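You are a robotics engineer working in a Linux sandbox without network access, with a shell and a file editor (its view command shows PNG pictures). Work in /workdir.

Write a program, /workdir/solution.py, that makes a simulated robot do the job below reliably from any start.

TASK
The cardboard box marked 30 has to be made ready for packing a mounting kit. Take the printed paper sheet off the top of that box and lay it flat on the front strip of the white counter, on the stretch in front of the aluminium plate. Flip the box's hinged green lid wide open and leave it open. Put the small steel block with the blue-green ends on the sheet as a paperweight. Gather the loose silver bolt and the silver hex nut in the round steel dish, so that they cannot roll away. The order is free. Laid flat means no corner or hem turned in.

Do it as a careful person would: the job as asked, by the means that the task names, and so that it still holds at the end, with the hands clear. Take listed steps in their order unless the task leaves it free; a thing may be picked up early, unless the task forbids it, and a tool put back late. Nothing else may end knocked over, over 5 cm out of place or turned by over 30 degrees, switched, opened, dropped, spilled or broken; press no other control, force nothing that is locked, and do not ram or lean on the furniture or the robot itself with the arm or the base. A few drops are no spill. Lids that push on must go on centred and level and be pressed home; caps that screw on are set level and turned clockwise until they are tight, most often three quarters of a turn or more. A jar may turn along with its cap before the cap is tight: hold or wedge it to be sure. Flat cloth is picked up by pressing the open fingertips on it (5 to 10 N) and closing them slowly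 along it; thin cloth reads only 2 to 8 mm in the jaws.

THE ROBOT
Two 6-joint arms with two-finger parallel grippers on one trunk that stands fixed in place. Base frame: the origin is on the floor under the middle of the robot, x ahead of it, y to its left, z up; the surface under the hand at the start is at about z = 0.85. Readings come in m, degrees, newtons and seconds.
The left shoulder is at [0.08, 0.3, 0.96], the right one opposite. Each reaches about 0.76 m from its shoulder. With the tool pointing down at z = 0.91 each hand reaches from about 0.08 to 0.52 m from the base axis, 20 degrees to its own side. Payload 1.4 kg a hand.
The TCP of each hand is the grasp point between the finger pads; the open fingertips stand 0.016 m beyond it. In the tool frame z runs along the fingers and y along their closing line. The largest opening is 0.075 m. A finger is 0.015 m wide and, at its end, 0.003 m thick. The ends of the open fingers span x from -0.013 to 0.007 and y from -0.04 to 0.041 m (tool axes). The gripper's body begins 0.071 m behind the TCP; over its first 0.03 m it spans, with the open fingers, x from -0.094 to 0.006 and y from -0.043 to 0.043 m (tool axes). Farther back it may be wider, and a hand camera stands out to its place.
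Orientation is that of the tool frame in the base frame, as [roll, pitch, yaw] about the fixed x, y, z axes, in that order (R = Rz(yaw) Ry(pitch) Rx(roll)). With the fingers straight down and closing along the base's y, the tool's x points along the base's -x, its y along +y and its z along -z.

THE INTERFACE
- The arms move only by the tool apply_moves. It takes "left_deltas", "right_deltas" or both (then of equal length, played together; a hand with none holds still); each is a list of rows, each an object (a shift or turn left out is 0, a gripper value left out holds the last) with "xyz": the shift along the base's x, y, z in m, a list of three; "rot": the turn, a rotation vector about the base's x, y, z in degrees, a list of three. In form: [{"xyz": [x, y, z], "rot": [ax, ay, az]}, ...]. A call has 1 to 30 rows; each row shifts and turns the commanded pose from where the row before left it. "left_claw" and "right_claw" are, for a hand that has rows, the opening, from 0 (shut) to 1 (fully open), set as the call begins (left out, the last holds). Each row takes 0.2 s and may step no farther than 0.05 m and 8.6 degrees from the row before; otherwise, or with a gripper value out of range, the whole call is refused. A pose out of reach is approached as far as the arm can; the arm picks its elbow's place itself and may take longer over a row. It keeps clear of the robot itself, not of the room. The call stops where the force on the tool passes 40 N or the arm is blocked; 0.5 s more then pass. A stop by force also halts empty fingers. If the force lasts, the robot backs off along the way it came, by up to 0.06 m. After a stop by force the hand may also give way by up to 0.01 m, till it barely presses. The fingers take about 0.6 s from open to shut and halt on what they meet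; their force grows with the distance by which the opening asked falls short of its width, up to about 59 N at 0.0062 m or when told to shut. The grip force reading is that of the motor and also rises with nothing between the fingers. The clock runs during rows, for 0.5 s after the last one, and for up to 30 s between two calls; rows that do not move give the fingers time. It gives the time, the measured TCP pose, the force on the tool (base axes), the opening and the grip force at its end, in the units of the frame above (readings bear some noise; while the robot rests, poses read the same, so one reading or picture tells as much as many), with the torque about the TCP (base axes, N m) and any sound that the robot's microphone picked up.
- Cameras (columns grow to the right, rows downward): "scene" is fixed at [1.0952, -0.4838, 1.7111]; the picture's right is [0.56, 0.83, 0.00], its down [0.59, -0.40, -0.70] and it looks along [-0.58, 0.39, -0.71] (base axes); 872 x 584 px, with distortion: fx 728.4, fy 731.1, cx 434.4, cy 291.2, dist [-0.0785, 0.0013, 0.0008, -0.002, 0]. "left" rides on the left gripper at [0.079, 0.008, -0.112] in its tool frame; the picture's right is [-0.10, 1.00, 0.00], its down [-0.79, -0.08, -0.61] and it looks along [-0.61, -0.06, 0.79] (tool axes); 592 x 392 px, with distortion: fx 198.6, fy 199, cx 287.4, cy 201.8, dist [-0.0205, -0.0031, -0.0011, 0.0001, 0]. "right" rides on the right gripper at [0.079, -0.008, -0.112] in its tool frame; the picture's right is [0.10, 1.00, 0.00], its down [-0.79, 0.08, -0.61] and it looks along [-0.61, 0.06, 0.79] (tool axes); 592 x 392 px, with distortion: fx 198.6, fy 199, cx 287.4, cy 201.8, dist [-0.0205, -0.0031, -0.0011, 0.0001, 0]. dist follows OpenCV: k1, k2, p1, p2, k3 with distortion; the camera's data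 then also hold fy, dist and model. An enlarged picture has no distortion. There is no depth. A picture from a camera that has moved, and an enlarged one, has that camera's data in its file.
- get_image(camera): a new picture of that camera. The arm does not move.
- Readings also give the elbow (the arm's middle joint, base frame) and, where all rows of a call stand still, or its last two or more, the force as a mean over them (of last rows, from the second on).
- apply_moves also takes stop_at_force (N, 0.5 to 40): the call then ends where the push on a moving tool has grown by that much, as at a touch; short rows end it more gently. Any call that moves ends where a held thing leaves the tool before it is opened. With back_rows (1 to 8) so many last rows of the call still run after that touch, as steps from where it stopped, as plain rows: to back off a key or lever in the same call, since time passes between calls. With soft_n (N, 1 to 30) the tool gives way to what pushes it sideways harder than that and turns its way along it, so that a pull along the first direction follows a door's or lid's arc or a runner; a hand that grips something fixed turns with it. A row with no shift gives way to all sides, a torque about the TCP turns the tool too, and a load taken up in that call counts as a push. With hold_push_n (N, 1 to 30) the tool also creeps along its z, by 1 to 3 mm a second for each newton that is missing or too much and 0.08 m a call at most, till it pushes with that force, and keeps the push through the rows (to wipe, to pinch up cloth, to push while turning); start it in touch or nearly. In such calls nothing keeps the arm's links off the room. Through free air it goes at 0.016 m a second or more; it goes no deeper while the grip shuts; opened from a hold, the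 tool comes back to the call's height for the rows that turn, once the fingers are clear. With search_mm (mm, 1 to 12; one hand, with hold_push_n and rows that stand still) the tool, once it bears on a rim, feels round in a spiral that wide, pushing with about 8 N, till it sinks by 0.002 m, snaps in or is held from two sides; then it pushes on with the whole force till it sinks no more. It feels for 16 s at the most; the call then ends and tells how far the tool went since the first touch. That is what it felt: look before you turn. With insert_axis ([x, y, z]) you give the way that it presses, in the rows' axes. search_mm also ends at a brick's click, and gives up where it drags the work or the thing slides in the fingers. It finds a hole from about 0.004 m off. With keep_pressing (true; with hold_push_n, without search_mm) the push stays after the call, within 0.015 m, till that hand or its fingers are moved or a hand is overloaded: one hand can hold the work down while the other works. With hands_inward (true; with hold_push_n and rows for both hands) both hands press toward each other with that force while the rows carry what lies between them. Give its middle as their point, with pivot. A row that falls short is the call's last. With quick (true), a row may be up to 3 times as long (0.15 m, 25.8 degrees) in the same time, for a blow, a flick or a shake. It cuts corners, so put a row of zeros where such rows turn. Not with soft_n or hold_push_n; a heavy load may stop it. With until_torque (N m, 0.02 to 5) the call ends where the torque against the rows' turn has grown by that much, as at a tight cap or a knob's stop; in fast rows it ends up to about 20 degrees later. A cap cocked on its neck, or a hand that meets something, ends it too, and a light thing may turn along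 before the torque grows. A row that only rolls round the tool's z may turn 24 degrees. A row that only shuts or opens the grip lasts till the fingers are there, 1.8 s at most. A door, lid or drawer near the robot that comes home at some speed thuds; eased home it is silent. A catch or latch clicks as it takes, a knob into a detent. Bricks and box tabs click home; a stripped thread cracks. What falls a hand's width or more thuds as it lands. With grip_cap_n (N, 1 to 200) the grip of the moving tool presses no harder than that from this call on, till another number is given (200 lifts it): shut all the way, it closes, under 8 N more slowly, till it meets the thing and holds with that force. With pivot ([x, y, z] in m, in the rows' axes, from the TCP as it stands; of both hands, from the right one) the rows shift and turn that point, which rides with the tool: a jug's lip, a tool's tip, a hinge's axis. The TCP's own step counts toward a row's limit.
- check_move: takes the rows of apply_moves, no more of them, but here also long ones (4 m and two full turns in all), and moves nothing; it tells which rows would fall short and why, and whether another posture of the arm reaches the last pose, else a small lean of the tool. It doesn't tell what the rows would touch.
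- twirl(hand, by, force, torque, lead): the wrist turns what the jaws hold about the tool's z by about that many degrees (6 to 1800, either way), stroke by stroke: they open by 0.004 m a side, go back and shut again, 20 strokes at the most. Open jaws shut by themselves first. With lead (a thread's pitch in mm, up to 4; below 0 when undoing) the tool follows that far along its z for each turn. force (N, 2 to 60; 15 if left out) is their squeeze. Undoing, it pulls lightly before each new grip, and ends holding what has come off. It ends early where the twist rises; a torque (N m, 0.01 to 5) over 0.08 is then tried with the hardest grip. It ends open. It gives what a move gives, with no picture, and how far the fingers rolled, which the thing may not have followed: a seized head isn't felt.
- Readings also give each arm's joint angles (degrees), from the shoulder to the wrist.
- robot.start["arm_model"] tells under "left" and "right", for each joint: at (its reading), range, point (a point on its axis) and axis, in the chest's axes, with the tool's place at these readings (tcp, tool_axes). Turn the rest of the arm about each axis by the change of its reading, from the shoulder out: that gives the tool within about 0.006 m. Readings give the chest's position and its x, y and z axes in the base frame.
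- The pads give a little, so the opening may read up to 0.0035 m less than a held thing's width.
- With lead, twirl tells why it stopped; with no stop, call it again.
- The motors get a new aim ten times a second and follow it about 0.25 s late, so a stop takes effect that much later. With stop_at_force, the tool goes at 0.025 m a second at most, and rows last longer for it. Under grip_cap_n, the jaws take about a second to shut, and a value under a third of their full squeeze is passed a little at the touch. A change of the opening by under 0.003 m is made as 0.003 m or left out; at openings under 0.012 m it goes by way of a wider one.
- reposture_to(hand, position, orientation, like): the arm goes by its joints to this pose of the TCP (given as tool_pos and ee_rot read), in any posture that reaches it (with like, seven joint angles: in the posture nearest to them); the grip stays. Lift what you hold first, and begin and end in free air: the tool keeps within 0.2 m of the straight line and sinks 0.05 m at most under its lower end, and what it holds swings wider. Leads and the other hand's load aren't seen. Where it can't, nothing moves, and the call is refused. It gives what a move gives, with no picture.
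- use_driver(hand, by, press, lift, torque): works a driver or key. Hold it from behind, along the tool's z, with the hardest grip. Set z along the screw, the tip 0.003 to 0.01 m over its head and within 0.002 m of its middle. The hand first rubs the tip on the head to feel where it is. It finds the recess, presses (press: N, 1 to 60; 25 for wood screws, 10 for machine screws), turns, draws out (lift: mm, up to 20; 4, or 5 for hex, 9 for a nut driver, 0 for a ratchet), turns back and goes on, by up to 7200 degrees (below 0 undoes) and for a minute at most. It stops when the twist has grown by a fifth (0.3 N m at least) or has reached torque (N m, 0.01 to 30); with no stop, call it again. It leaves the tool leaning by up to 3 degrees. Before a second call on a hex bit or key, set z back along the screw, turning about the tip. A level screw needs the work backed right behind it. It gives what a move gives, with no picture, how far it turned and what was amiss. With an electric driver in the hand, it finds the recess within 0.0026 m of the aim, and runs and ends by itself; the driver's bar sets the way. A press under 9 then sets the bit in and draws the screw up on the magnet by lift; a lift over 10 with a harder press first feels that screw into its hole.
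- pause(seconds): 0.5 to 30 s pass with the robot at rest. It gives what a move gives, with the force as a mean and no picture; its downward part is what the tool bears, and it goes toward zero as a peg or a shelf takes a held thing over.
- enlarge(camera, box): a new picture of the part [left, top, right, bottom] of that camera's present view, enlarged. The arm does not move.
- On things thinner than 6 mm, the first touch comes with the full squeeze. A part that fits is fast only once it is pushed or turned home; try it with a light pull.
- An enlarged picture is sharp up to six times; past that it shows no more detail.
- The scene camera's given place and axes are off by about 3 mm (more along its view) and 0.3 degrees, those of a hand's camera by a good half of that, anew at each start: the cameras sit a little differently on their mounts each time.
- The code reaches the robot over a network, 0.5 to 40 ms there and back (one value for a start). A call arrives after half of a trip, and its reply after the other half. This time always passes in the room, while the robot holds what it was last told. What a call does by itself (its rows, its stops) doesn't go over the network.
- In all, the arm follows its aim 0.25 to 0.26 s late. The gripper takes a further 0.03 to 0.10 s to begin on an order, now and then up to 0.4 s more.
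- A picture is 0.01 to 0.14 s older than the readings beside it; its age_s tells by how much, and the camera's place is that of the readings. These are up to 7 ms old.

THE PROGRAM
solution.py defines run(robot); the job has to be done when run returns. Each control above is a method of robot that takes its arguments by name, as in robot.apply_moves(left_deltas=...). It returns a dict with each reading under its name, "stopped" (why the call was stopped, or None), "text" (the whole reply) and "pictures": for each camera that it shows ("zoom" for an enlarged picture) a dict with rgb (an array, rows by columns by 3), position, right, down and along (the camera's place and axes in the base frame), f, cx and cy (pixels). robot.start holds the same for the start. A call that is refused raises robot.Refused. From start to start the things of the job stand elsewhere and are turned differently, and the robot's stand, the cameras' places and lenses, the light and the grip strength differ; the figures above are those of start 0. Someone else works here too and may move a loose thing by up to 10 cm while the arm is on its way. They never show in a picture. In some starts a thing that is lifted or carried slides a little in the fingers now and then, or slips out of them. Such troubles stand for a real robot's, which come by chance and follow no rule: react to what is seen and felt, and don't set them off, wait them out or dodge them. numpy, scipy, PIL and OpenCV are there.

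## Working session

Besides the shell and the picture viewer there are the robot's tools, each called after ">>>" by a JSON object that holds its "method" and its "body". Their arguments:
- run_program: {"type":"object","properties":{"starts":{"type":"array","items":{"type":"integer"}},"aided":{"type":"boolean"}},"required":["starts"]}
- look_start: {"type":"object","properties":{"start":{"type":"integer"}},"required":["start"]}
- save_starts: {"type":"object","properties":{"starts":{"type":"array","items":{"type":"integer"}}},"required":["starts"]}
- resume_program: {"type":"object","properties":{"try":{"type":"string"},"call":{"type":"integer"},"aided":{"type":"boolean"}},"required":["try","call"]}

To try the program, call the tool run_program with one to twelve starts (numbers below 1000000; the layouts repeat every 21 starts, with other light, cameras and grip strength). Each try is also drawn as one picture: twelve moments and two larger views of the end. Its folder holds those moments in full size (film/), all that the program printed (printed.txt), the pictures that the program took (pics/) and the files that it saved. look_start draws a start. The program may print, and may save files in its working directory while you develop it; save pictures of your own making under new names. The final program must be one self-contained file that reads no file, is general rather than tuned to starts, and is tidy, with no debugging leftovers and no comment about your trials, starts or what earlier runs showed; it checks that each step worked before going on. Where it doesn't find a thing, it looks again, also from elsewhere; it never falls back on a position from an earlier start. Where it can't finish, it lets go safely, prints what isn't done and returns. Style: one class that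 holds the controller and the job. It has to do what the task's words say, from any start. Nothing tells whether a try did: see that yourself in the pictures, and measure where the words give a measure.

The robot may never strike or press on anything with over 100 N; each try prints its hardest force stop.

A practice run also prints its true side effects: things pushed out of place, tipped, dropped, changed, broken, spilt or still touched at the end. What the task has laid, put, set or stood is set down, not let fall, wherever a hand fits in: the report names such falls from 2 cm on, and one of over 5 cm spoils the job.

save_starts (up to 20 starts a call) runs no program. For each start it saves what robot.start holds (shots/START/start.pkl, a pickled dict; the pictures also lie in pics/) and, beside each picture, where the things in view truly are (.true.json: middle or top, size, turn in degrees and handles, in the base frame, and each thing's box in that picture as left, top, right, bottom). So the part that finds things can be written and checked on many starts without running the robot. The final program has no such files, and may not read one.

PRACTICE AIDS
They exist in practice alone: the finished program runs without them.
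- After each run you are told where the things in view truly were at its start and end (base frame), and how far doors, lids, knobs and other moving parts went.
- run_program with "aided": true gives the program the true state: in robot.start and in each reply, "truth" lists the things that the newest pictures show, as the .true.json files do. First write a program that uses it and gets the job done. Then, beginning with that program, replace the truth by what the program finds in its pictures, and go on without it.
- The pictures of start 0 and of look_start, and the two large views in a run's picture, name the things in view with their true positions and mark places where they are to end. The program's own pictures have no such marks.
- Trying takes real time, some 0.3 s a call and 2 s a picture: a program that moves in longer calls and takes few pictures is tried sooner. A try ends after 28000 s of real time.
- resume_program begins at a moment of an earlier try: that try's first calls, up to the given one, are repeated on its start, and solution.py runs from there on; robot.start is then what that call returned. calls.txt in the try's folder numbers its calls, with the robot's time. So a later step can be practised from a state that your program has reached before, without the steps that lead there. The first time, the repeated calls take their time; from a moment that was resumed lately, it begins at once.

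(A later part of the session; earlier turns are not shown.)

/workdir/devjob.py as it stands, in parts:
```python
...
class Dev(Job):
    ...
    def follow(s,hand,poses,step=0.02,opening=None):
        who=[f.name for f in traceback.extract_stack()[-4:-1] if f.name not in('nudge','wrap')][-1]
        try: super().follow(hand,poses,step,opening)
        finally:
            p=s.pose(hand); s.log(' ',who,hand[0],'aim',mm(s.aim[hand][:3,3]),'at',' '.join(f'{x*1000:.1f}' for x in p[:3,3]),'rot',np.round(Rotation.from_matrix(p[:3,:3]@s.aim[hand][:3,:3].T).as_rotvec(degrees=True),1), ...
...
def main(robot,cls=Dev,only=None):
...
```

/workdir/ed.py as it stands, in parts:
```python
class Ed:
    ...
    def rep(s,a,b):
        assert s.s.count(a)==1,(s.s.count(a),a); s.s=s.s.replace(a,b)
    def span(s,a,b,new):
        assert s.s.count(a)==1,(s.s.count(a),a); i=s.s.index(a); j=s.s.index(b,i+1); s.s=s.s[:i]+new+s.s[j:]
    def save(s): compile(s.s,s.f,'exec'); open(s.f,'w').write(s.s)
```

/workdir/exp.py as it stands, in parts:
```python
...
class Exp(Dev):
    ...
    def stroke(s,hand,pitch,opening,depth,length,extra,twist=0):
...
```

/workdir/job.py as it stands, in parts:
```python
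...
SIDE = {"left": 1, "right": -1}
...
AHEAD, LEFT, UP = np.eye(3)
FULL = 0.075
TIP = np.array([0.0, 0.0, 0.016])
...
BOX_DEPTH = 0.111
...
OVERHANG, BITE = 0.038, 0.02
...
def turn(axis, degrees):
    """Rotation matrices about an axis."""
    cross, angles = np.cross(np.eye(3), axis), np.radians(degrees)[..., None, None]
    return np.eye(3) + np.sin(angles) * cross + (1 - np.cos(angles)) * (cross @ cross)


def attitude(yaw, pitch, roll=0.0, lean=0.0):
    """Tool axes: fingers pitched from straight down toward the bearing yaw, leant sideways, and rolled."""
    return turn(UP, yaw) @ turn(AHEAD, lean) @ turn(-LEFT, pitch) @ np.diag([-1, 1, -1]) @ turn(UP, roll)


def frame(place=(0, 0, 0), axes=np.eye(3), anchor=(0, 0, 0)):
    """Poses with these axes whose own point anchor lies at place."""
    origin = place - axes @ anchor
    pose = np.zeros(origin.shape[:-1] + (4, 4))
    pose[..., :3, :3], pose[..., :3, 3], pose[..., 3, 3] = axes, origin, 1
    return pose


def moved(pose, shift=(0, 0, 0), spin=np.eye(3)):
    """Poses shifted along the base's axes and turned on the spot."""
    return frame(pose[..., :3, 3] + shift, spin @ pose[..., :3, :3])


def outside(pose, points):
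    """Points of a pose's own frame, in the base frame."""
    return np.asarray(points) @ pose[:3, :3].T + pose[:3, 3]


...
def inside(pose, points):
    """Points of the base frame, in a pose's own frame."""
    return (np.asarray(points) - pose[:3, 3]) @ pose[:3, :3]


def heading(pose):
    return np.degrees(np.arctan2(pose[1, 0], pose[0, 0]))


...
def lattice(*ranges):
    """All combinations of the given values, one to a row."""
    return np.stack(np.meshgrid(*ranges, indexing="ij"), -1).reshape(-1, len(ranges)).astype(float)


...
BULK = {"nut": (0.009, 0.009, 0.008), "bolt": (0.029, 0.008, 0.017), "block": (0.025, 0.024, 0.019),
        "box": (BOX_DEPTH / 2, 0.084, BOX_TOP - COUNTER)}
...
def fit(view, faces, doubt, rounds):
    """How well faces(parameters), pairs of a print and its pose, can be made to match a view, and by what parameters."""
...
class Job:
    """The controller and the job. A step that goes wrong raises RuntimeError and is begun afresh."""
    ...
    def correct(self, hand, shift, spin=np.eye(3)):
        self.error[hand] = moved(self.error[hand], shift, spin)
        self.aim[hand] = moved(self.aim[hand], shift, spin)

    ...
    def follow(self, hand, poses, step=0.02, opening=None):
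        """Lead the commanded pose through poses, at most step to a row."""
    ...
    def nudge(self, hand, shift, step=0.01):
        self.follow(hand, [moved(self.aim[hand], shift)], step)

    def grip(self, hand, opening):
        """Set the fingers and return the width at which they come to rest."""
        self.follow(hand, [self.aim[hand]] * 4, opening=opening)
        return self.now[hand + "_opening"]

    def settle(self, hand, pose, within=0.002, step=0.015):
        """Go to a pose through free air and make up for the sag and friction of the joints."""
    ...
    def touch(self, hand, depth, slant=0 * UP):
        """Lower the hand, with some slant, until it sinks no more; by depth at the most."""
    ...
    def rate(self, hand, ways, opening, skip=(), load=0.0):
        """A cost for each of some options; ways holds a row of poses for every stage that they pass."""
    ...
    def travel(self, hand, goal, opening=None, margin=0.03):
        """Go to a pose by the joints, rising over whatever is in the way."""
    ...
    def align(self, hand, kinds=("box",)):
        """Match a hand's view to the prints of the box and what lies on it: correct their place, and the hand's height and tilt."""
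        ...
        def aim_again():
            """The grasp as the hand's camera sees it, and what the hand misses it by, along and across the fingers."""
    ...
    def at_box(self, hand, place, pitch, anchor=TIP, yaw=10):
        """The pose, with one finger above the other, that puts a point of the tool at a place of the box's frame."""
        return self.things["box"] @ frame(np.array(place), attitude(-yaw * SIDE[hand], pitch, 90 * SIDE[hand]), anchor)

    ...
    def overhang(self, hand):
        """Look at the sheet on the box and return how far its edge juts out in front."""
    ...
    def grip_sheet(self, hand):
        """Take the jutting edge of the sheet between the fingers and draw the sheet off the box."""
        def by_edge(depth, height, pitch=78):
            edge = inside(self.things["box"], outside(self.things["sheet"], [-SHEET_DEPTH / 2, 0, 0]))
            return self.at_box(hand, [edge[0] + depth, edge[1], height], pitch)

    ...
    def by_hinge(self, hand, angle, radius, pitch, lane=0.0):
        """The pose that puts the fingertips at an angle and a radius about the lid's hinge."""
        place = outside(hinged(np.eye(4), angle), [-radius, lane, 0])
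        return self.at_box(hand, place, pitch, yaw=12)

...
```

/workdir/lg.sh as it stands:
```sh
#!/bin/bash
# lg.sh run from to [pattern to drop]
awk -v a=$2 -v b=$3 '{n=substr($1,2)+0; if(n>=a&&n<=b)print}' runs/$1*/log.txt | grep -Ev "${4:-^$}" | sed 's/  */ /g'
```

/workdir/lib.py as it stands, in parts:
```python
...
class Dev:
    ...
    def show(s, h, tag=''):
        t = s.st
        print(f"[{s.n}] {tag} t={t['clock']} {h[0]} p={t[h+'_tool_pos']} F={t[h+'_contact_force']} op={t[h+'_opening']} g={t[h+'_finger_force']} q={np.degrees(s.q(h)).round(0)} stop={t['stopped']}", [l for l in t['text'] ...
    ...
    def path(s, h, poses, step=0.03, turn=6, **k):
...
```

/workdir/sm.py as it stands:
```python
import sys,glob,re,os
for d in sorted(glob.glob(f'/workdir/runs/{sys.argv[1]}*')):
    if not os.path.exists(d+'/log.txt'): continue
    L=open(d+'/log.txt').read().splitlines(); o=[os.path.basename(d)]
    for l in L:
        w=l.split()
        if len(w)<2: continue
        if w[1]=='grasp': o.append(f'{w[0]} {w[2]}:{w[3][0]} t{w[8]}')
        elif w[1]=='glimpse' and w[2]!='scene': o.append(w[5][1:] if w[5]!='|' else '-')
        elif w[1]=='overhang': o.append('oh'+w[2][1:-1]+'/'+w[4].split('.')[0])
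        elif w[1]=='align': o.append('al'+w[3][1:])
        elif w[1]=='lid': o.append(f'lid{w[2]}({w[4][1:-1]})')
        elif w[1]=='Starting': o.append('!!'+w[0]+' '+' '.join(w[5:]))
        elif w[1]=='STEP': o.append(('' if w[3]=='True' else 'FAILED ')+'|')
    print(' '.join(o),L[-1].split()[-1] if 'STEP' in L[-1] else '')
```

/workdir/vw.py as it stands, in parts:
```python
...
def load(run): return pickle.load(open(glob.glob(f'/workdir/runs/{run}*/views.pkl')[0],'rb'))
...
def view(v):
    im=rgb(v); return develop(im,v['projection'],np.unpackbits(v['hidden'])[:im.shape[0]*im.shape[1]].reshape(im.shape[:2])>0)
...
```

```bash
cd /workdir && ./lg.sh 027 8 40 | sed 's/ op [0-9.]*//' | cut -c1-130; ls runs/027_start8/film
```

```text
#8 travel r aim [607 -106 949] at 603.5 -107.2 948.6 rot [ 0.7 0.8 -0.4] F [-5 -2 -1]
#9 align right 0.81 dz [6] [ 0.1 -0.6 -0. ] box [700 -104] -0.3 | true None None
#10 overhang [-2] yaw -0.1 None None
#11 travel r aim [691 -106 965] at 688.0 -104.8 967.1 rot [ 0.1 0.1 -0. ] F [-8 -3 -1]
#12 stroke r aim [691 -106 937] at 691.4 -104.7 946.1 rot [ 0.4 -0.7 -0.1] F [0 0 2]
#13 touch r aim [690 -106 933] at 690.4 -104.7 940.9 rot [ 0.4 -0.7 -0.1] F [4 2 2]
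#14 touch r aim [689 -106 929] at 689.6 -104.7 936.4 rot [ 0.3 -0.6 -0.1] F [1 0 1]
#15 touch r aim [688 -106 925] at 690.4 -104.2 934.6 rot [ 0.5 -1. -0.1] F [1 1 2]
#16 touch r aim [687 -106 921] at 692.0 -104.2 934.0 rot [ 0.8 -1.8 -0.1] F [3 1 2]
#17 touch r aim [686 -106 917] at 693.1 -102.3 933.9 rot [ 1. -2.7 -0. ] F [5 2 3]
#18 stroke r aim [682 -106 902] at 697.3 -101.3 932.7 rot [ 1.8 -5.4 -0.3] F [5 2 4]
#19 stroke r aim [676 -106 902] at 694.0 -102.1 932.9 rot [ 2.1 -6. -0.3] F [7 2 3]
#20 stroke r aim [670 -106 902] at 688.7 -102.7 933.0 rot [ 2. -6.1 -0.3] F [10 3 2]
#21 stroke r aim [664 -106 902] at 682.8 -103.2 932.5 rot [ 1.9 -6. -0.2] F [6 1 3]
#22 stroke r aim [658 -106 902] at 676.9 -103.8 932.3 rot [ 1.8 -6.1 -0.4] F [6 2 3]
#23 stroke r aim [652 -106 902] at 671.4 -104.0 932.8 rot [ 1.8 -6.2 -0.4] F [10 3 2]
#24 stroke r aim [646 -106 902] at 665.6 -103.8 932.3 rot [ 1.6 -6.1 -0.4] F [7 1 2]
#25 stroke r aim [640 -106 902] at 659.2 -104.0 932.4 rot [ 1.6 -6.3 -0.3] F [9 2 3]
#26 stroke r aim [652 -105 930] at 653.1 -106.6 934.5 rot [ 0.2 -1.1 -0.6] F [-6 -2 0]
#27 stroke r aim [652 -105 965] at 651.4 -106.9 950.4 rot [-0.5 1. -0.6] F [ 0 0 -2]
#28 travel r aim [607 -110 949] at 607.8 -110.9 939.7 rot [ 0.6 1.1 -0.5] F [ 2 1 -2]
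00_319s.png
01_319s.png
02_338s.png
03_338s.png
04_338s.png
05_338s.png
06_356s.png
07_356s.png
08_356s.png
09_356s.png
10_370s.png
11_370s.png
```

```bash
cd /workdir && for s in 8 16 5; do grep -E "align" runs/024_start$s/log.txt | sed -n 2p | cut -c1-130; done; cat vw.py | head -30
```

```text
#394 align right 0.47 dz [3] [ 0.5 -2.6 -0. ] box [703 -104] -1.3 | true ('[695 -105]', 0.0) -0.0
#361 align left 0.51 dz [6] [1.5 1.3 0. ] box [699 93] -1.0 | true ('[695 96]', 0.0) -0.0
#173 align left 0.60 dz [7] [-2.2 -0.2  0. ] box [706 186] -0.9 | true ('[695 195]', 0.0) -0.0
import pickle,glob,cv2,numpy as np,sys
from job import *
def load(run): return pickle.load(open(glob.glob(f'/workdir/runs/{run}*/views.pkl')[0],'rb'))
def rgb(v): return cv2.imdecode(v['jpg'],1)
def view(v):
    im=rgb(v); return develop(im,v['projection'],np.unpackbits(v['hidden'])[:im.shape[0]*im.shape[1]].reshape(im.shape[:2])>0)
def tile(ims,cols,w,out='/workdir/tmp/a.png'):
    ims=[cv2.resize(np.uint8(i if i.ndim==3 else np.dstack([i]*3)),(w,int(w*i.shape[0]/i.shape[1])),interpolation=cv2.INTER_AREA) for i in ims]
    h=max(i.shape[0] for i in ims); rows=(len(ims)+cols-1)//cols; M=np.zeros((rows*h,cols*w,3),np.uint8)
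    for k,i in enumerate(ims): M[k//cols*h:k//cols*h+i.shape[0],k%cols*w:k%cols*w+w]=i
    cv2.imwrite(out,M[...,::-1])
def label(im,t): im=im.copy(); s=im.shape[1]/450; cv2.putText(im,str(t),(5,int(25*s)),0,.8*s,(255,0,0),max(1,int(2*s))); return im
if __name__=='__main__':
    ims=[]
    for a in sys.argv[3:]:
        run,ns=a.split(':'); V={v['n']:v for v in load(run)}
        ims+=[label(rgb(V[int(n)]),f'{run}#{n}') for n in ns.split(',')]
    tile(ims,int(sys.argv[1]),int(sys.argv[2]))
```

```bash
cd /workdir && python3 vw.py 3 500 024_start8:394,413,416 024_start16:361 024_start5:173 027_start8:9
```

```text
(no output)
```

View /workdir/tmp/a.png

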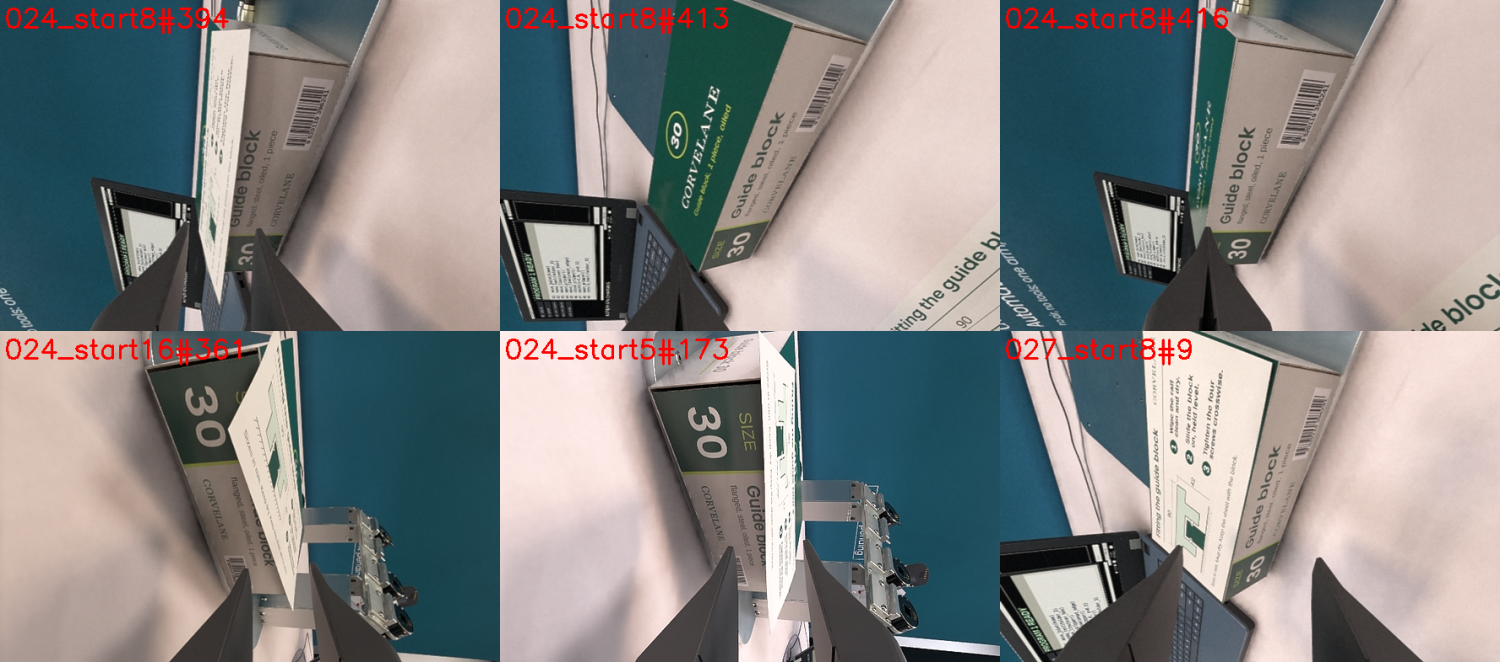

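```bash
cd /workdir && cat > t_align.py <<'E'
from vw import *
from types import SimpleNamespace as NS
import job
def al(v,shift,kinds=('box',)):
    j=Job.__new__(Job); j.things={k:moved(p,shift) for k,p in v['things'].items()}
    j.pose=lambda h:v['pose']; j.look=lambda *a:view(v); j.correct=lambda *a:None
    old=job.fit; sc=[]
    def f(*a): r=old(*a); sc.append(r[0]); return r
    job.fit=f
    try: j.align(v['camera'],kinds)
    except RuntimeError: pass
    job.fit=old
    return '%.2f(%d,%d)'%(sc[0],*(1000*j.things['box'][:2,3]))
for run,ns in (('024_start8',(394,413,416)),('024_start16',(361,378)),('024_start5',(173,))):
    V={v['n']:v for v in load(run)}
    for n in ns: print(run,n,[al(V[n],np.array(s)) for s in ([0,0,0],[.015,0,0],[-.015,.015,0],[0,-.025,0],[0,.05,0],[0,-.07,0],[.05,0,0],[-.04,0.04,0])])
E
time python3 t_align.py
```

```text
024_start8 394 ['0.47(703,-103)', '0.47(703,-103)', '0.47(703,-103)', '0.47(701,-104)', '0.24(701,-57)', '0.18(701,-177)', '0.47(703,-103)', '0.15(661,-67)']
024_start8 413 ['0.80(703,-106)', '0.29(715,-98)', '0.15(685,-83)', '0.80(703,-106)', '0.09(700,-48)', '0.18(700,-168)', '0.80(703,-106)', '0.14(660,-58)']
024_start8 416 ['0.71(703,-105)', '0.71(703,-106)', '0.71(703,-106)', '0.71(703,-106)', '0.71(703,-106)', '0.21(703,-176)', '0.21(753,-106)', '0.11(663,-66)']
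024_start16 361 ['0.51(699,93)', '0.51(699,92)', '0.51(699,93)', '0.51(699,93)', '0.16(699,148)', '0.19(699,28)', '0.18(749,98)', '0.16(659,138)']
024_start16 378 ['0.80(699,99)', '0.80(699,99)', '0.80(699,99)', '0.80(699,99)', '0.06(694,147)', '0.25(694,27)', '0.28(744,97)', '0.16(654,137)']
024_start5 173 ['0.60(706,186)', '0.60(706,186)', '0.60(705,186)', '0.60(706,186)', '0.16(701,238)', '0.17(701,118)', '0.60(706,185)', '0.16(661,228)']
real	1m12.242s
user	1m12.245s
sys	0m0.204s
```

```bash
cd /workdir && cp job.py tmp/job_c4.py && cat > tmp/e1.py <<'E'
from ed import Ed
e=Ed()
e.rep('def fit(view, faces, doubt, rounds):','def fit(view, faces, doubt, rounds, seed=0):')
e.rep('np.random.default_rng(0)','np.random.default_rng(seed)')
e.rep('''        score, parameters = fit(view, faces, [0.012, 0.012, 3, 0.008, 2, 2], 24)
        if score < 0.4:
            raise RuntimeError("the box is not where it was")
''','''        for seed in range(4):
            score, parameters = fit(view, faces, [0.012, 0.012, 3, 0.008, 2, 2], 24, seed)
            if score > 0.45 - 0.03 * seed:
                break
        else:
            raise RuntimeError("the box is not where it was")
''')
e.span('    def settle(self','    def touch(self','''    def track(self, hand, poses, step=0.01):
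        """Go through poses one at a time, and make up for the sag and friction of the joints as they show."""
        lead = np.zeros(3)
        for pose in poses:
            self.follow(hand, [moved(pose, lead)], step)
            lead = np.clip(lead + 0.8 * (pose - self.pose(hand))[:3, 3], -0.018, 0.018)

''')
e.span('''        goal, lead = grasp, 0
''','''        self.held[hand] = kind
''','''        goal, lead, clear = grasp, 0, (0.02 + BULK[kind][2]) * UP
        for _ in range(3):
            self.follow(hand, [moved(goal, clear)], 0.012)
            goal, miss = aim_again()
            if np.all(miss < [0.018, 0.012]):
                break
        for _ in range(5):
            self.follow(hand, [moved(goal, lead + clear), moved(goal, lead + 0.008 * UP)], 0.012)
            self.touch(hand, 0.045)
            self.correct(hand, (goal - self.pose(hand))[2, 3] * UP)
            goal, miss = aim_again()
            if np.all(miss < [0.004 if kind == "nut" else 0.007, 0.006]):
                break
            lead = (self.aim[hand] - self.pose(hand))[:3, 3] * [1, 1, 0]
            self.follow(hand, [moved(self.pose(hand), clear)], 0.012)
        else:
            raise RuntimeError(f"the fingers do not come down round the {kind}")
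        self.grip(hand, part.width + 0.01)
        if kind == "block":
            self.track(hand, moved(self.pose(hand), np.outer([0.005, 0.005, 0.006], UP)))
''')
e.span('    def slide_sheet(self','    def grip_sheet(self','''    def stroke(self, hand, length):
        """Press both fingertips on the sheet and draw it forward and square."""
        box, sheet = self.things["box"], np.linalg.inv(self.things["box"]) @ self.things["sheet"]
        depth, pitch, yaw, lane = lattice((0.05, 0.06), (52, 56, 60), (10, 20), (0, 0.02)).T
        places = np.column_stack([depth - BOX_DEPTH / 2, sheet[1, 3] + lane * SIDE[hand], 0 * depth])
        starts = box @ frame(places, attitude(-yaw * SIDE[hand], pitch), TIP)
        costs = self.rate(hand, [moved(starts, 0.04 * UP), moved(starts, -0.025 * UP)], 0.06, ["box"])
        start, back = starts[np.argmin(costs + 0.3 * pitch + 0.1 * yaw + 100 * lane - 300 * depth)], -box[:3, 0]
        self.travel(hand, moved(start, 0.045 * UP), 0.06)
        self.follow(hand, [moved(start, 0.02 * UP)])
        self.touch(hand, 0.04, 0.4 * back)
        self.nudge(hand, 0.012 * (0.6 * back - UP), 0.004)
        end = max(inside(box, outside(self.pose(hand), TIP))[0] - length, 0.014 - BOX_DEPTH / 2)
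        spin = turn(UP, np.clip(-heading(sheet), -15, 15) / 8)
        for _ in range(14):
            if inside(box, outside(self.pose(hand), TIP))[0] < end + 0.003:
                break
            self.follow(hand, [moved(self.aim[hand], 0.006 * back, spin)], 0.003)
        self.follow(hand, [moved(self.aim[hand], (self.pose(hand) - self.aim[hand])[:3, 3] + 0.005 * UP)], 0.008)
        self.nudge(hand, 0.045 * UP)

    def slide_sheet(self, hand):
        """Stroke the sheet forward until its edge can be gripped."""
        for _ in range(5):
            self.travel(hand, self.at_box(hand, [-0.1, 0, 0.05], 42), FULL)
            if self.things["sheet"] is not None and _ == 0:
                self.align(hand, ["box", "sheet"])
            missing = OVERHANG - self.overhang(hand)
            if missing < 0.008:
                return
            self.stroke(hand, missing)
        raise RuntimeError("the sheet does not slide")

''')
e.rep('''            self.travel(hand, self.at_box(hand, [-0.1, 0, 0.05], 42), FULL)
            if self.things["sheet"] is not None and _ == 0:
''','''            self.travel(hand, self.at_box(hand, [-0.1, 0, 0.05], 42), FULL)
            if strokes == 0:
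''')
e.rep('''        for _ in range(5):
            self.travel(hand, self.at_box(hand, [-0.1''','''        for strokes in range(5):
            self.travel(hand, self.at_box(hand, [-0.1''')
e.rep('OVERHANG, BITE = 0.038, 0.02','OVERHANG, BITE = 0.036, 0.02')
e.rep('''        self.follow(hand, [by_edge(-0.03, 0.02, 50), by_edge(-0.02, 0.0)])
        self.grip(hand, 0.036)''','''        self.follow(hand, [by_edge(-0.035, 0.04, 50), by_edge(-0.03, 0.005)])
        self.grip(hand, 0.04)''')
e.rep('''        self.settle(hand, by_edge(-0.01, -0.002))
        lead = (self.aim[hand] - self.pose(hand))[:3, 3]
        self.follow(hand, [moved(by_edge(BITE, -0.002), lead)], 0.008)
''','''        self.track(hand, [by_edge(depth, -0.004) for depth in (-0.018, -0.008, 0.006, BITE)], 0.008)
''')
e.rep('''        self.settle(hand, moved(layout, (self.things["box"] - seen)[:3, 3]), 0.005, 0.01)
''','''        self.track(hand, moved(layout, (self.things["box"] - seen)[:3, 3] + np.outer([0.016, 0.008, 0], UP)))
''')
e.span('''        self.settle(hand, self.by_hinge(hand, self.lid - 5, 0.122, 80))''','''    def sweep_lid''','''        push, angles = min(0.005 + 0.002 * self.attempt, 0.009), np.arange(self.lid - 7, 42, 4)
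        poses = [self.by_hinge(hand, angles[0], radius, 80) for radius in (0.135, 0.125, 0.117)]
        for angle in angles:
            reach = push + np.interp(angle - angles[0], (0, 14, 50), (0, 0.004, 0.006))
            poses.append(moved(self.by_hinge(hand, angle, BOX_DEPTH, 80), reach * self.things["box"][:3, 0]))
        self.track(hand, poses, 0.004)
        self.follow(hand, [self.by_hinge(hand, angles[-1], 0.14, 80), self.by_hinge(hand, 25, 0.165, 70)], 0.01)

''')
e.span('''        self.settle(hand, self.by_hinge(hand, 0.7 * entry''','''    def open_lid''','''        self.track(hand, [self.by_hinge(hand, *stage, 85, 0.035) for stage in (
            (0.7 * entry, 0.15), (0.7 * entry, 0.135), (0.85 * entry, 0.115), (1.1 * entry, 0.085))])
        self.follow(hand, [self.by_hinge(hand, *stage, 0.035) for stage in (
            (25, 0.08, 85), (45, 0.075, 85), (70, 0.07, 85), (90, 0.065, 85), (110, 0.06, 80))], 0.008)
        with suppress(RuntimeError):
            self.follow(hand, [self.by_hinge(hand, *stage, 0.035) for stage in (
                (125, 0.055, 75), (140, 0.045, 68), (157, 0.04, 62))], 0.008)
        self.follow(hand, [self.by_hinge(hand, 90, 0.06, 62, 0.035), self.by_hinge(hand, 35, 0.11, 60, 0.02)])

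''')
e.save()
E
cat ed.py; PYTHONPATH=. python3 tmp/e1.py; grep -n "settle" job.py; grep -n "def attitude" -A3 job.py; sed -i "s/not in('nudge','wrap')/not in('nudge','wrap','track')/; s/def f(\*a): r=old(\*a); sc.append(r\[0\]); return r/def f(*a): r=old(*a); sc.insert(0,r[0]); return r/" devjob.py
cat > solution.py <<'E'
import sys; sys.path.insert(0,'/workdir')
import devjob,job
job.TRIES=3
def run(robot): devjob.main(robot)
E
```

```text
class Ed:
    def __init__(s,f='/workdir/job.py'): s.f=f; s.s=open(f).read()
    def rep(s,a,b):
        assert s.s.count(a)==1,(s.s.count(a),a); s.s=s.s.replace(a,b)
    def span(s,a,b,new):
        assert s.s.count(a)==1,(s.s.count(a),a); i=s.s.index(a); j=s.s.index(b,i+1); s.s=s.s[:i]+new+s.s[j:]
    def save(s): compile(s.s,s.f,'exec'); open(s.f,'w').write(s.s)
45:def attitude(yaw, pitch, roll=0.0, lean=0.0):
46-    """Tool axes: fingers pitched from straight down toward the bearing yaw, leant sideways, and rolled."""
47-    return turn(UP, yaw) @ turn(AHEAD, lean) @ turn(-LEFT, pitch) @ np.diag([-1, 1, -1]) @ turn(UP, roll)
48-
```

```bash
cd /workdir && sed -i 's/lattice((0.05, 0.06), (52, 56, 60), (10, 20), (0, 0.02))/lattice((0.05, 0.06), (60, 56, 52), (20, 10), (0.02, 0))/' job.py && python3 -c "import job"; nproc
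```

```text
2
```

>>> {"method": "run_program", "body": {"starts": [8,16], "aided": true}}

```text
start 8: the program ran to its end; ended at 310 s after 241 calls; force stops 0; side effects: none; picture: runs/028_start8/film.png
truly, at the start (base frame, m): printed paper sheet middle [0.695, -0.105, 0.918], its own corners [[0.641, -0.022, 0.918], [0.642, -0.187, 0.92], [0.749, -0.187, 0.918], [0.748, -0.022, 0.919]], 100% lying open; counter front strip top [0.455, -0.08, 0.85], turned -90.0 degrees; white cardboard box lid middle [0.691, -0.105, 0.916], turned to -0.0 degrees (shut 0.0, open 165.0); small sample block middle [0.52, 0.132, 0.859], turned -116.0 degrees; bolt middle [0.585, -0.433, 0.859], turned 29.0 degrees; parts dish top [0.42, -0.46, 0.864], turned 45.0 degrees; nut middle [0.494, -0.178, 0.854], turned -44.0 degrees; steel parts dish middle [0.42, -0.46, 0.871], turned 45.0 degrees; dark laptop menu key middle [0.712, 0.316, 0.868], slid to -0.0 (shut 0.0, open 0.002); dark laptop alt key middle [0.713, 0.298, 0.868], slid to -0.0 (shut 0.0, open 0.002); dark laptop fn key middle [0.712, 0.334, 0.868], slid to -0.0 (shut 0.0, open 0.002); dark laptop ctrl key middle [0.711, 0.354, 0.868], slid to -0.0 (shut 0.0, open 0.002); dark laptop network plug middle [0.705, 0.394, 0.86], turned 2.0 degrees; dark laptop space key middle [0.715, 0.238, 0.868], slid to -0.0 (shut 0.0, open 0.002); dark laptop Z key middle [0.731, 0.317, 0.868], slid to -0.0 (shut 0.0, open 0.002); dark laptop X key middle [0.732, 0.299, 0.868], slid to -0.0 (shut 0.0, open 0.002)
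truly, at the end (base frame, m): printed paper sheet middle [0.482, -0.137, 0.85], its own corners [[0.431, -0.054, 0.85], [0.427, -0.219, 0.852], [0.534, -0.221, 0.85], [0.537, -0.056, 0.851]], 100% lying open; counter front strip top [0.455, -0.08, 0.85], turned -90.0 degrees; white cardboard box lid middle [0.712, -0.103, 0.936], turned to 19.0 degrees (shut 0.0, open 165.0); small sample block middle [0.52, 0.132, 0.859], turned -116.0 degrees; bolt middle [0.632, -0.474, 0.859], turned 7.0 degrees; parts dish top [0.42, -0.46, 0.864], turned 45.0 degrees; nut middle [0.419, -0.461, 0.868], turned -100.0 degrees; large guide block middle [0.713, -0.103, 0.876], turned -88.0 degrees; white cardboard box middle [0.713, -0.103, 0.886], turned -90.0 degrees; dark laptop right key middle [0.721, 0.088, 0.868], slid to -0.0 (shut 0.0, open 0.002); dark laptop end key middle [0.74, 0.089, 0.868], slid to -0.0 (shut 0.0, open 0.002); dark laptop down key middle [0.72, 0.106, 0.868], slid to -0.0 (shut 0.0, open 0.002); suction tool middle [0.72, -0.342, 1.026], turned 87.0 degrees; dark laptop pgdn key middle [0.758, 0.089, 0.868], slid to -0.0 (shut 0.0, open 0.002); dark laptop up key middle [0.72, 0.124, 0.868], slid to -0.0 (shut 0.0, open 0.002); dark laptop pgup key middle [0.777, 0.09, 0.868], slid to -0.0 (shut 0.0, open 0.002)
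truly, parts that move: white cardboard box lid turns from 0 (shut) to 165 (open) degrees: -0 at the start, -0 to 19 on the way, 19 at the end; dark laptop menu key slides from 0 (shut) to 2 (open) mm: -0 at the start, -0 to -0 on the way, -0 at the end; dark laptop alt key slides from 0 (shut) to 2 (open) mm: -0 at the start, -0 to -0 on the way, -0 at the end; dark laptop fn key slides from 0 (shut) to 2 (open) mm: -0 at the start, -0 to -0 on the way, -0 at the end; dark laptop ctrl key slides from 0 (shut) to 2 (open) mm: -0 at the start, -0 to -0 on the way, -0 at the end; dark laptop space key slides from 0 (shut) to 2 (open) mm: -0 at the start, -0 to -0 on the way, -0 at the end; dark laptop Z key slides from 0 (shut) to 2 (open) mm: -0 at the start, -0 to -0 on the way, -0 at the end; dark laptop X key slides from 0 (shut) to 2 (open) mm: -0 at the start, -0 to -0 on the way, -0 at the end
#17 Starting a step afresh: the bolt is not where it was.
#76 Starting a step afresh: the fingers do not come down round the bolt.
#101 Starting a step afresh: the bolt is not where it was.
#110 STEP bolt False t=126 real=254
#241 Starting a step afresh: the fingertips did not catch the lid.
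dev abort

start 16: the program ran to its end; ended at 388 s after 261 calls; force stops 0; side effects: none; picture: runs/028_start16/film.png
truly, at the start (base frame, m): printed paper sheet middle [0.695, 0.095, 0.918], its own corners [[0.641, 0.178, 0.918], [0.642, 0.013, 0.92], [0.749, 0.013, 0.918], [0.748, 0.178, 0.919]], 100% lying open; counter front strip top [0.455, 0.12, 0.85], turned -90.0 degrees; white cardboard box lid middle [0.691, 0.095, 0.916], turned to -0.0 degrees (shut 0.0, open 165.0); small sample block middle [0.404, 0.205, 0.859], turned 131.0 degrees; bolt middle [0.572, -0.017, 0.859], turned -56.0 degrees; parts dish top [0.458, -0.279, 0.864], turned 105.0 degrees; nut middle [0.462, 0.057, 0.854], turned 0.0 degrees; steel parts dish middle [0.458, -0.279, 0.871], turned 105.0 degrees; dark laptop down key middle [0.72, 0.306, 0.868], slid to -0.0 (shut 0.0, open 0.002); dark laptop up key middle [0.72, 0.324, 0.868], slid to -0.0 (shut 0.0, open 0.002); dark laptop right key middle [0.721, 0.288, 0.868], slid to -0.0 (shut 0.0, open 0.002); dark laptop left key middle [0.719, 0.342, 0.868], slid to -0.0 (shut 0.0, open 0.002); dark laptop ctrl key middle [0.718, 0.36, 0.868], slid to -0.0 (shut 0.0, open 0.002); dark laptop alt key middle [0.718, 0.377, 0.868], slid to -0.0 (shut 0.0, open 0.002); dark laptop shift key middle [0.738, 0.322, 0.868], slid to -0.0 (shut 0.0, open 0.002); dark laptop end key middle [0.74, 0.289, 0.868], slid to -0.0 (shut 0.0, open 0.002)
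truly, at the end (base frame, m): printed paper sheet middle [0.474, 0.067, 0.853], its own corners [[0.406, 0.135, 0.867], [0.439, -0.025, 0.858], [0.543, -0.003, 0.851], [0.508, 0.159, 0.851]], 100% lying open; counter front strip top [0.455, 0.12, 0.85], turned -90.0 degrees; white cardboard box lid middle [0.707, 0.095, 0.931], turned to 14.4 degrees (shut 0.0, open 165.0); small sample block middle [0.404, 0.205, 0.859], turned 131.0 degrees; bolt middle [0.475, -0.278, 0.869], turned -122.0 degrees; parts dish top [0.458, -0.279, 0.864], turned 105.0 degrees; nut middle [0.439, -0.256, 0.868], turned 7.0 degrees; large guide block middle [0.709, 0.095, 0.876], turned -87.0 degrees; white cardboard box middle [0.709, 0.095, 0.886], turned -89.0 degrees; dark laptop right key middle [0.721, 0.288, 0.868], slid to -0.0 (shut 0.0, open 0.002); steel parts dish middle [0.458, -0.279, 0.871], turned 105.0 degrees; dark laptop end key middle [0.74, 0.289, 0.868], slid to -0.0 (shut 0.0, open 0.002); dark laptop down key middle [0.72, 0.306, 0.868], slid to -0.0 (shut 0.0, open 0.002); suction tool middle [0.72, -0.142, 1.026], turned 87.0 degrees; dark laptop pgdn key middle [0.758, 0.289, 0.868], slid to -0.0 (shut 0.0, open 0.002); dark laptop up key middle [0.72, 0.324, 0.868], slid to -0.0 (shut 0.0, open 0.002)
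truly, parts that move: white cardboard box lid turns from 0 (shut) to 165 (open) degrees: -0 at the start, -0 to 14.4 on the way, 14.4 at the end; dark laptop down key slides from 0 (shut) to 2 (open) mm: -0 at the start, -0 to -0 on the way, -0 at the end; dark laptop up key slides from 0 (shut) to 2 (open) mm: -0 at the start, -0 to -0 on the way, -0 at the end; dark laptop right key slides from 0 (shut) to 2 (open) mm: -0 at the start, -0 to -0 on the way, -0 at the end; dark laptop left key slides from 0 (shut) to 2 (open) mm: -0 at the start, -0 to -0 on the way, -0 at the end; dark laptop ctrl key slides from 0 (shut) to 2 (open) mm: -0 at the start, -0 to -0 on the way, -0 at the end; dark laptop alt key slides from 0 (shut) to 2 (open) mm: -0 at the start, -0 to -0 on the way, -0 at the end; dark laptop shift key slides from 0 (shut) to 2 (open) mm: -0 at the start, -0 to -0 on the way, -0 at the end
#28 Starting a step afresh: the bolt is not between the fingers.
#48 Starting a step afresh: the bolt is not between the fingers.
#210 Starting a step afresh: the sheet does not slide.
#261 Starting a step afresh: the fingertips did not catch the lid.
dev abort
```

```bash
cd /workdir && python3 sm.py 028; ./lg.sh 028_start8 14 110 touch | cut -c1-150
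```

```text
028_start16 #14 bolt:r t30 .74 .83 !!#28 the bolt is not between the fingers. #33 bolt:r t30 .88 .70 .90 !!#48 the bolt is not between the fingers. #54 bolt:r t41 .76 .65 .62 | #88 nut:r t30 .72 .79 .72 .69 .68 | al.79 oh-2/0 oh5/2 oh14/7 oh16/11 oh23/11 !!#210 the sheet does not slide. al.48 oh32/12 al.60 | al.80 lid0(-0.0) al.75 al.71 lid15(14.4) !!#261 the fingertips did not catch the lid. 
028_start8 #14 bolt:r t35 .25 !!#17 the bolt is not where it was. #26 bolt:r t40 .86 .51 .84 .52 .86 .47 !!#76 the fingers do not come down round the bolt. #80 bolt:r t40 .62 .82 .43 !!#101 the bolt is not where it was. FAILED | #116 nut:r t0 .95 .96 .96 .60 .63 | al.82 oh-2/-0 oh21/-2 oh39/-1 al.63 | al.80 lid0(-0.0) al.67 al.73 lid24(19.0) !!#241 the fingertips did not catch the lid. 
#14 glimpse scene bolt 0.015 0.90 [593 -425 850] -150 | true ('[585 -433 859]', 29.0)
#14 grasp bolt right [587 -429 866] tilt 35 lean 0 yaw -150
#15 travel r aim [587 -429 936] at 584.5 -427.9 939.1 rot [-0.3 0.3 -0.2] op 40.0 F [-8 4 -2]
#16 pick r aim [587 -429 903] at 587.5 -428.6 907.7 rot [-0.4 -0.2 -0.1] op 40.0 F [ 3 -1 2]
#17 glimpse right bolt 0.04 0.25 [613 -465 850] -30 | true ('[633 -476 859]', 11.0)
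#17 Starting a step afresh: the bolt is not where it was.
#18 withdraw r aim [562 -443 969] at 561.9 -442.8 959.5 rot [-0.1 1.1 -0.2] op 40.0 F [ 3 0 -2]
#19 travel r aim [270 -360 1030] at 272.7 -360.3 1030.9 rot [ 0. -0.5 0.4] op 40.0 F [ 1 -1 2]
#20 glimpse scene dish 0.03 0.54 [434 -452 892] 0 | true ('[420 -460 871]', 45.0)
#21 glimpse scene bolt 0.19 0.47 [536 154 850] 145; 0.44 [511 121 850] -20; 0.41 [481 -170 850] -5 | true ('[633 -476 859]', 11.0)
#22 glimpse scene bolt 0.19 0.81 [641 -466 850] -165; 0.48 [719 -369 850] 65; 0.42 [703 -264 850] 5 | true ('[633 -476 859]', 11.0)
#23 glimpse scene bolt 0.19 0.56 [709 424 850] -95; 0.46 [527 160 850] -30; 0.46 [512 121 850] -20 | true ('[633 -476 859]', 11.0)
#24 glimpse scene bolt 0.015 0.94 [641 -466 850] -165 | true ('[633 -476 859]', 11.0)
#25 glimpse scene bolt 0.015 0.39 [524 161 850] -25 | true ('[633 -476 859]', 11.0)
#26 glimpse scene bolt 0.015 0.37 [529 159 850] -30 | true ('[633 -476 859]', 11.0)
#26 grasp bolt right [634 -467 865] tilt 40 lean 0 yaw -177
#27 travel r aim [634 -467 935] at 630.2 -465.3 938.4 rot [ 0.1 0.6 -0.4] op 40.0 F [-10 5 -2]
#28 pick r aim [634 -467 902] at 634.4 -466.6 908.5 rot [-0.1 -0.2 -0.3] op 40.0 F [ 8 -2 2]
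#29 glimpse right bolt 0.04 0.86 [625 -473 850] -170 | true ('[633 -476 859]', 11.0)
#30 pick r aim [618 -473 873] at 618.3 -470.8 872.6 rot [0.2 0.1 0.4] op 40.0 F [ 6 -2 0]
#37 glimpse right bolt 0.04 0.51 [652 -470 850] -175; 0.46 [615 -472 850] 0 | true ('[633 -476 859]', 11.0)
#38 pick r aim [620 -472 902] at 618.9 -470.4 887.8 rot [0.5 1.5 0.2] op 40.0 F [ 0 0 -2]
#39 pick r aim [642 -471 873] at 642.0 -472.4 882.6 rot [-0.2 -0.8 0.5] op 40.0 F [ 1 -1 2]
#46 glimpse right bolt 0.04 0.84 [622 -471 850] -165 | true ('[633 -476 859]', 11.0)
#47 pick r aim [647 -473 902] at 645.4 -472.9 893.0 rot [0.2 0.9 0.1] op 40.0 F [ 5 -1 0]
#48 pick r aim [609 -470 873] at 609.7 -469.1 876.8 rot [-0.2 -0.2 -0.2] op 40.0 F [-1 0 1]
#56 glimpse right bolt 0.04 0.52 [648 -471 850] -170; 0.44 [603 -478 850] 5 | true ('[633 -476 859]', 11.0)
#57 pick r aim [611 -470 902] at 609.0 -468.0 889.4 rot [0.6 1.1 0.1] op 40.0 F [-6 2 -3]
#58 pick r aim [639 -471 873] at 639.4 -472.6 881.8 rot [-0.1 -0.6 0.1] op 40.0 F [ 0 -1 2]
#64 glimpse right bolt 0.04 0.86 [620 -471 850] -170 | true ('[632 -475 859]', 9.0)
#65 pick r aim [642 -474 902] at 639.4 -473.5 891.1 rot [ 0.3 1. -0. ] op 40.0 F [-4 2 -2]
#66 pick r aim [609 -469 873] at 610.6 -467.7 878.7 rot [-0.2 -0.5 -0.2] op 40.0 F [ 6 -2 2]
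#75 glimpse right bolt 0.04 0.47 [654 -468 850] -165; 0.40 [610 -474 850] 0 | true ('[632 -475 859]', 9.0)
#76 pick r aim [612 -468 902] at 609.6 -467.5 889.7 rot [ 0.5 1.2 -0. ] op 40.0 F [ 0 1 -2]
#76 Starting a step afresh: the fingers do not come down round the bolt.
#77 withdraw r aim [579 -467 965] at 581.4 -468.3 960.2 rot [-0.1 0.2 -0.3] op 40.0 F [10 -3 2]
#78 travel r aim [270 -360 1030] at 272.8 -360.8 1030.7 rot [ 0.3 -0.4 0.1] op 40.0 F [2 0 1]
#79 glimpse scene dish 0.03 0.55 [431 -455 892] 0 | true ('[420 -460 871]', 45.0)
#80 glimpse scene bolt 0.03 0.95 [640 -465 850] -170 | true ('[632 -474 859]', 7.0)
#80 grasp bolt right [633 -465 865] tilt 40 lean 0 yaw 178
#81 travel r aim [633 -465 935] at 630.3 -464.2 938.3 rot [-0.1 0.4 -0.2] op 40.0 F [-5 1 -1]
#82 pick r aim [633 -465 902] at 632.8 -465.2 907.8 rot [-0.3 -0.3 -0.3] op 40.0 F [ 9 -2 2]
#83 glimpse right bolt 0.04 0.62 [634 -471 850] -170 | true ('[632 -474 859]', 7.0)
#84 pick r aim [627 -471 873] at 626.8 -470.9 877.5 rot [-0.3 -0.1 -0.3] op 40.0 F [ 4 -1 1]
#91 glimpse right bolt 0.04 0.82 [619 -473 850] -175 | true ('[632 -474 859]', 7.0)
#92 pick r aim [630 -472 902] at 628.0 -471.6 888.8 rot [ 0.3 1.3 -0. ] op 40.0 F [-2 1 -3]
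#93 pick r aim [608 -471 873] at 609.6 -470.5 878.8 rot [-0.2 -0.4 0.5] op 40.0 F [2 0 1]
#101 glimpse right bolt 0.04 0.43 [653 -477 850] -105; 0.20 [589 -475 850] 155 | true ('[632 -474 859]', 7.0)
#101 Starting a step afresh: the bolt is not where it was.
#102 withdraw r aim [576 -467 913] at 579.2 -466.3 906.7 rot [ 0. 0.1 -0.1] op 40.0 F [ 8 -2 1]
#103 travel r aim [270 -360 1030] at 273.1 -361.4 1030.6 rot [ 0.1 -0.6 0.1] op 40.0 F [ 1 -1 2]
#104 glimpse scene dish 0.03 0.55 [431 -455 892] 0 | true ('[420 -460 871]', 45.0)
#105 glimpse scene bolt 0.19 0.45 [532 157 850] -30; 0.43 [511 121 850] -20; 0.41 [481 -170 850] -5 | true ('[632 -474 859]', 7.0)
#106 glimpse scene bolt 0.19 0.85 [641 -465 850] -170; 0.48 [719 -369 850] 65; 0.41 [484 -181 850] 25 | true ('[632 -474 859]', 7.0)
#107 glimpse scene bolt 0.19 0.56 [709 424 850] -95; 0.47 [512 121 850] -20; 0.45 [527 160 850] -30 | true ('[632 -474 859]', 7.0)
#108 glimpse scene bolt 0.015 0.95 [640 -466 850] -170 | true ('[632 -474 859]', 7.0)
#109 glimpse scene bolt 0.015 0.34 [508 123 850] -25 | true ('[632 -474 859]', 7.0)
#110 glimpse scene bolt 0.015 0.38 [529 159 850] -30 | true ('[632 -474 859]', 7.0)
#110 STEP bolt False t=126 real=254
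```

```bash
cd /workdir && python3 vw.py 3 500 028_start8:29,37,46,56,83,91,101 028_start16:17,25; ./lg.sh 028_start16 14 70 "touch|scene" | cut -c1-150
```

```text
#14 grasp bolt right [567 -18 876] tilt 30 lean 30 yaw 122
#15 travel r aim [567 -18 946] at 567.4 -19.9 951.4 rot [-0. -0.5 -0.1] op 39.9 F [3 1 2]
#16 pick r aim [567 -18 913] at 568.1 -19.5 919.4 rot [ 0. -0.7 -0. ] op 39.9 F [3 1 2]
#17 glimpse right bolt 0.04 0.74 [577 -16 850] 125 | true ('[572 -17 859]', -56.0)
#18 pick r aim [571 -18 884] at 571.8 -17.7 892.9 rot [ 0.1 -0.9 -0.1] op 39.9 F [5 2 3]
#25 glimpse right bolt 0.04 0.83 [576 -16 850] 125 | true ('[572 -17 859]', -56.0)
#26 grip r aim [571 -18 859] at 572.0 -18.0 871.9 rot [ 0.5 -0.9 -0. ] op 20.1 F [-1 -1 2]
#27 grip r aim [571 -18 859] at 575.9 -15.5 875.5 rot [ 1.3 -2. -0.1] op 0.0 F [-2 -2 1]
#28 pick r aim [571 -18 899] at 569.6 -19.3 891.6 rot [ 0. 0.6 -0.1] op 0.0 F [ 1 1 -1]
#28 Starting a step afresh: the bolt is not between the fingers.
#29 grip r aim [571 -18 899] at 569.8 -18.5 893.4 rot [ 0. 0.6 -0.1] op 14.8 F [-3 -1 -1]
#30 withdraw r aim [548 -29 967] at 550.5 -28.0 963.0 rot [ 0.1 0.3 -0.1] op 14.8 F [10 3 2]
#31 travel r aim [270 -360 1030] at 273.8 -360.3 1031.5 rot [-0.2 -0.6 -0.3] op 14.8 F [2 0 2]
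#33 grasp bolt right [600 -14 875] tilt 30 lean 30 yaw 92
#35 travel r aim [600 -14 945] at 597.4 -17.1 948.8 rot [-0. 0.2 0.3] op 39.9 F [-6 -4 -1]
#36 pick r aim [600 -14 912] at 599.9 -15.4 913.4 rot [0.1 0.1 0.3] op 39.9 F [4 1 1]
#37 glimpse right bolt 0.04 0.88 [612 3 850] 80; 0.52 [637 -54 850] 90 | true ('[609 1 855]', -95.0)
#38 pick r aim [606 3 912] at 607.4 1.2 918.3 rot [ 0.4 -0.6 0.3] op 39.9 F [-9 -6 -1]
#39 glimpse right bolt 0.04 0.70 [611 7 850] 85; 0.54 [638 -37 850] -95; 0.47 [644 28 850] 80 | true ('[609 1 855]', -95.0)
#40 pick r aim [605 7 883] at 605.3 6.1 887.8 rot [ 0.1 -0.2 -0.5] op 39.9 F [4 2 3]
#45 glimpse right bolt 0.04 0.90 [610 3 850] 85 | true ('[609 1 855]', -95.0)
#46 grip r aim [605 7 865] at 605.3 6.5 875.0 rot [ 0.2 -0.5 -0.2] op 20.1 F [2 1 2]
#47 grip r aim [605 7 865] at 605.3 6.3 874.8 rot [ 0. -0.4 -0.3] op 0.0 F [0 2 2]
#48 pick r aim [605 7 905] at 605.7 6.5 908.5 rot [ 0.2 -0.6 -0.2] op 0.0 F [-8 -5 -2]
#48 Starting a step afresh: the bolt is not between the fingers.
#49 grip r aim [605 7 905] at 605.8 6.4 908.9 rot [ 0.2 -0.6 -0.3] op 14.8 F [1 2 0]
#50 withdraw r aim [580 4 973] at 582.1 4.1 967.5 rot [-0.1 0.3 0.4] op 14.8 F [5 2 1]
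#52 travel r aim [270 -360 1030] at 272.4 -360.2 1032.7 rot [-0.2 -0.4 -0. ] op 14.8 F [0 2 0]
#54 grasp bolt right [609 -1 876] tilt 41 lean -30 yaw -86
#55 travel r aim [609 -1 946] at 608.2 -5.5 950.3 rot [ 0. -0. -0.5] op 39.9 F [-9 -5 -3]
#56 pick r aim [609 -1 913] at 609.3 -4.1 915.8 rot [ 0. -0. -0.4] op 39.9 F [4 2 1]
#57 glimpse right bolt 0.04 0.76 [617 6 850] 90 | true ('[616 2 855]', -90.0)
#58 pick r aim [610 2 884] at 612.4 0.2 892.4 rot [ 0.4 -0.4 -0.3] op 39.9 F [ 0 -1 2]
#65 glimpse right bolt 0.04 0.65 [615 6 850] 85 | true ('[616 2 855]', -90.0)
#66 grip r aim [610 2 856] at 612.8 1.1 870.6 rot [ 0.7 -1. -0.1] op 20.1 F [-6 -3 1]
#67 grip r aim [610 2 856] at 613.1 1.8 870.9 rot [ 0.7 -1.1 0. ] op 8.0 F [-5 -3 1]
#68 pick r aim [610 2 896] at 607.5 -2.3 885.8 rot [-0.6 1.2 -0. ] op 8.0 F [-10 -6 -3]
#69 travel r aim [463 -280 926] at 461.5 -279.4 921.5 rot [-0.3 1.4 0.6] op 8.0 F [4 1 0]
#70 glimpse right dish 0.13 0.62 [458 -282 892] 0 | true ('[458 -279 871]', 105.0)
```

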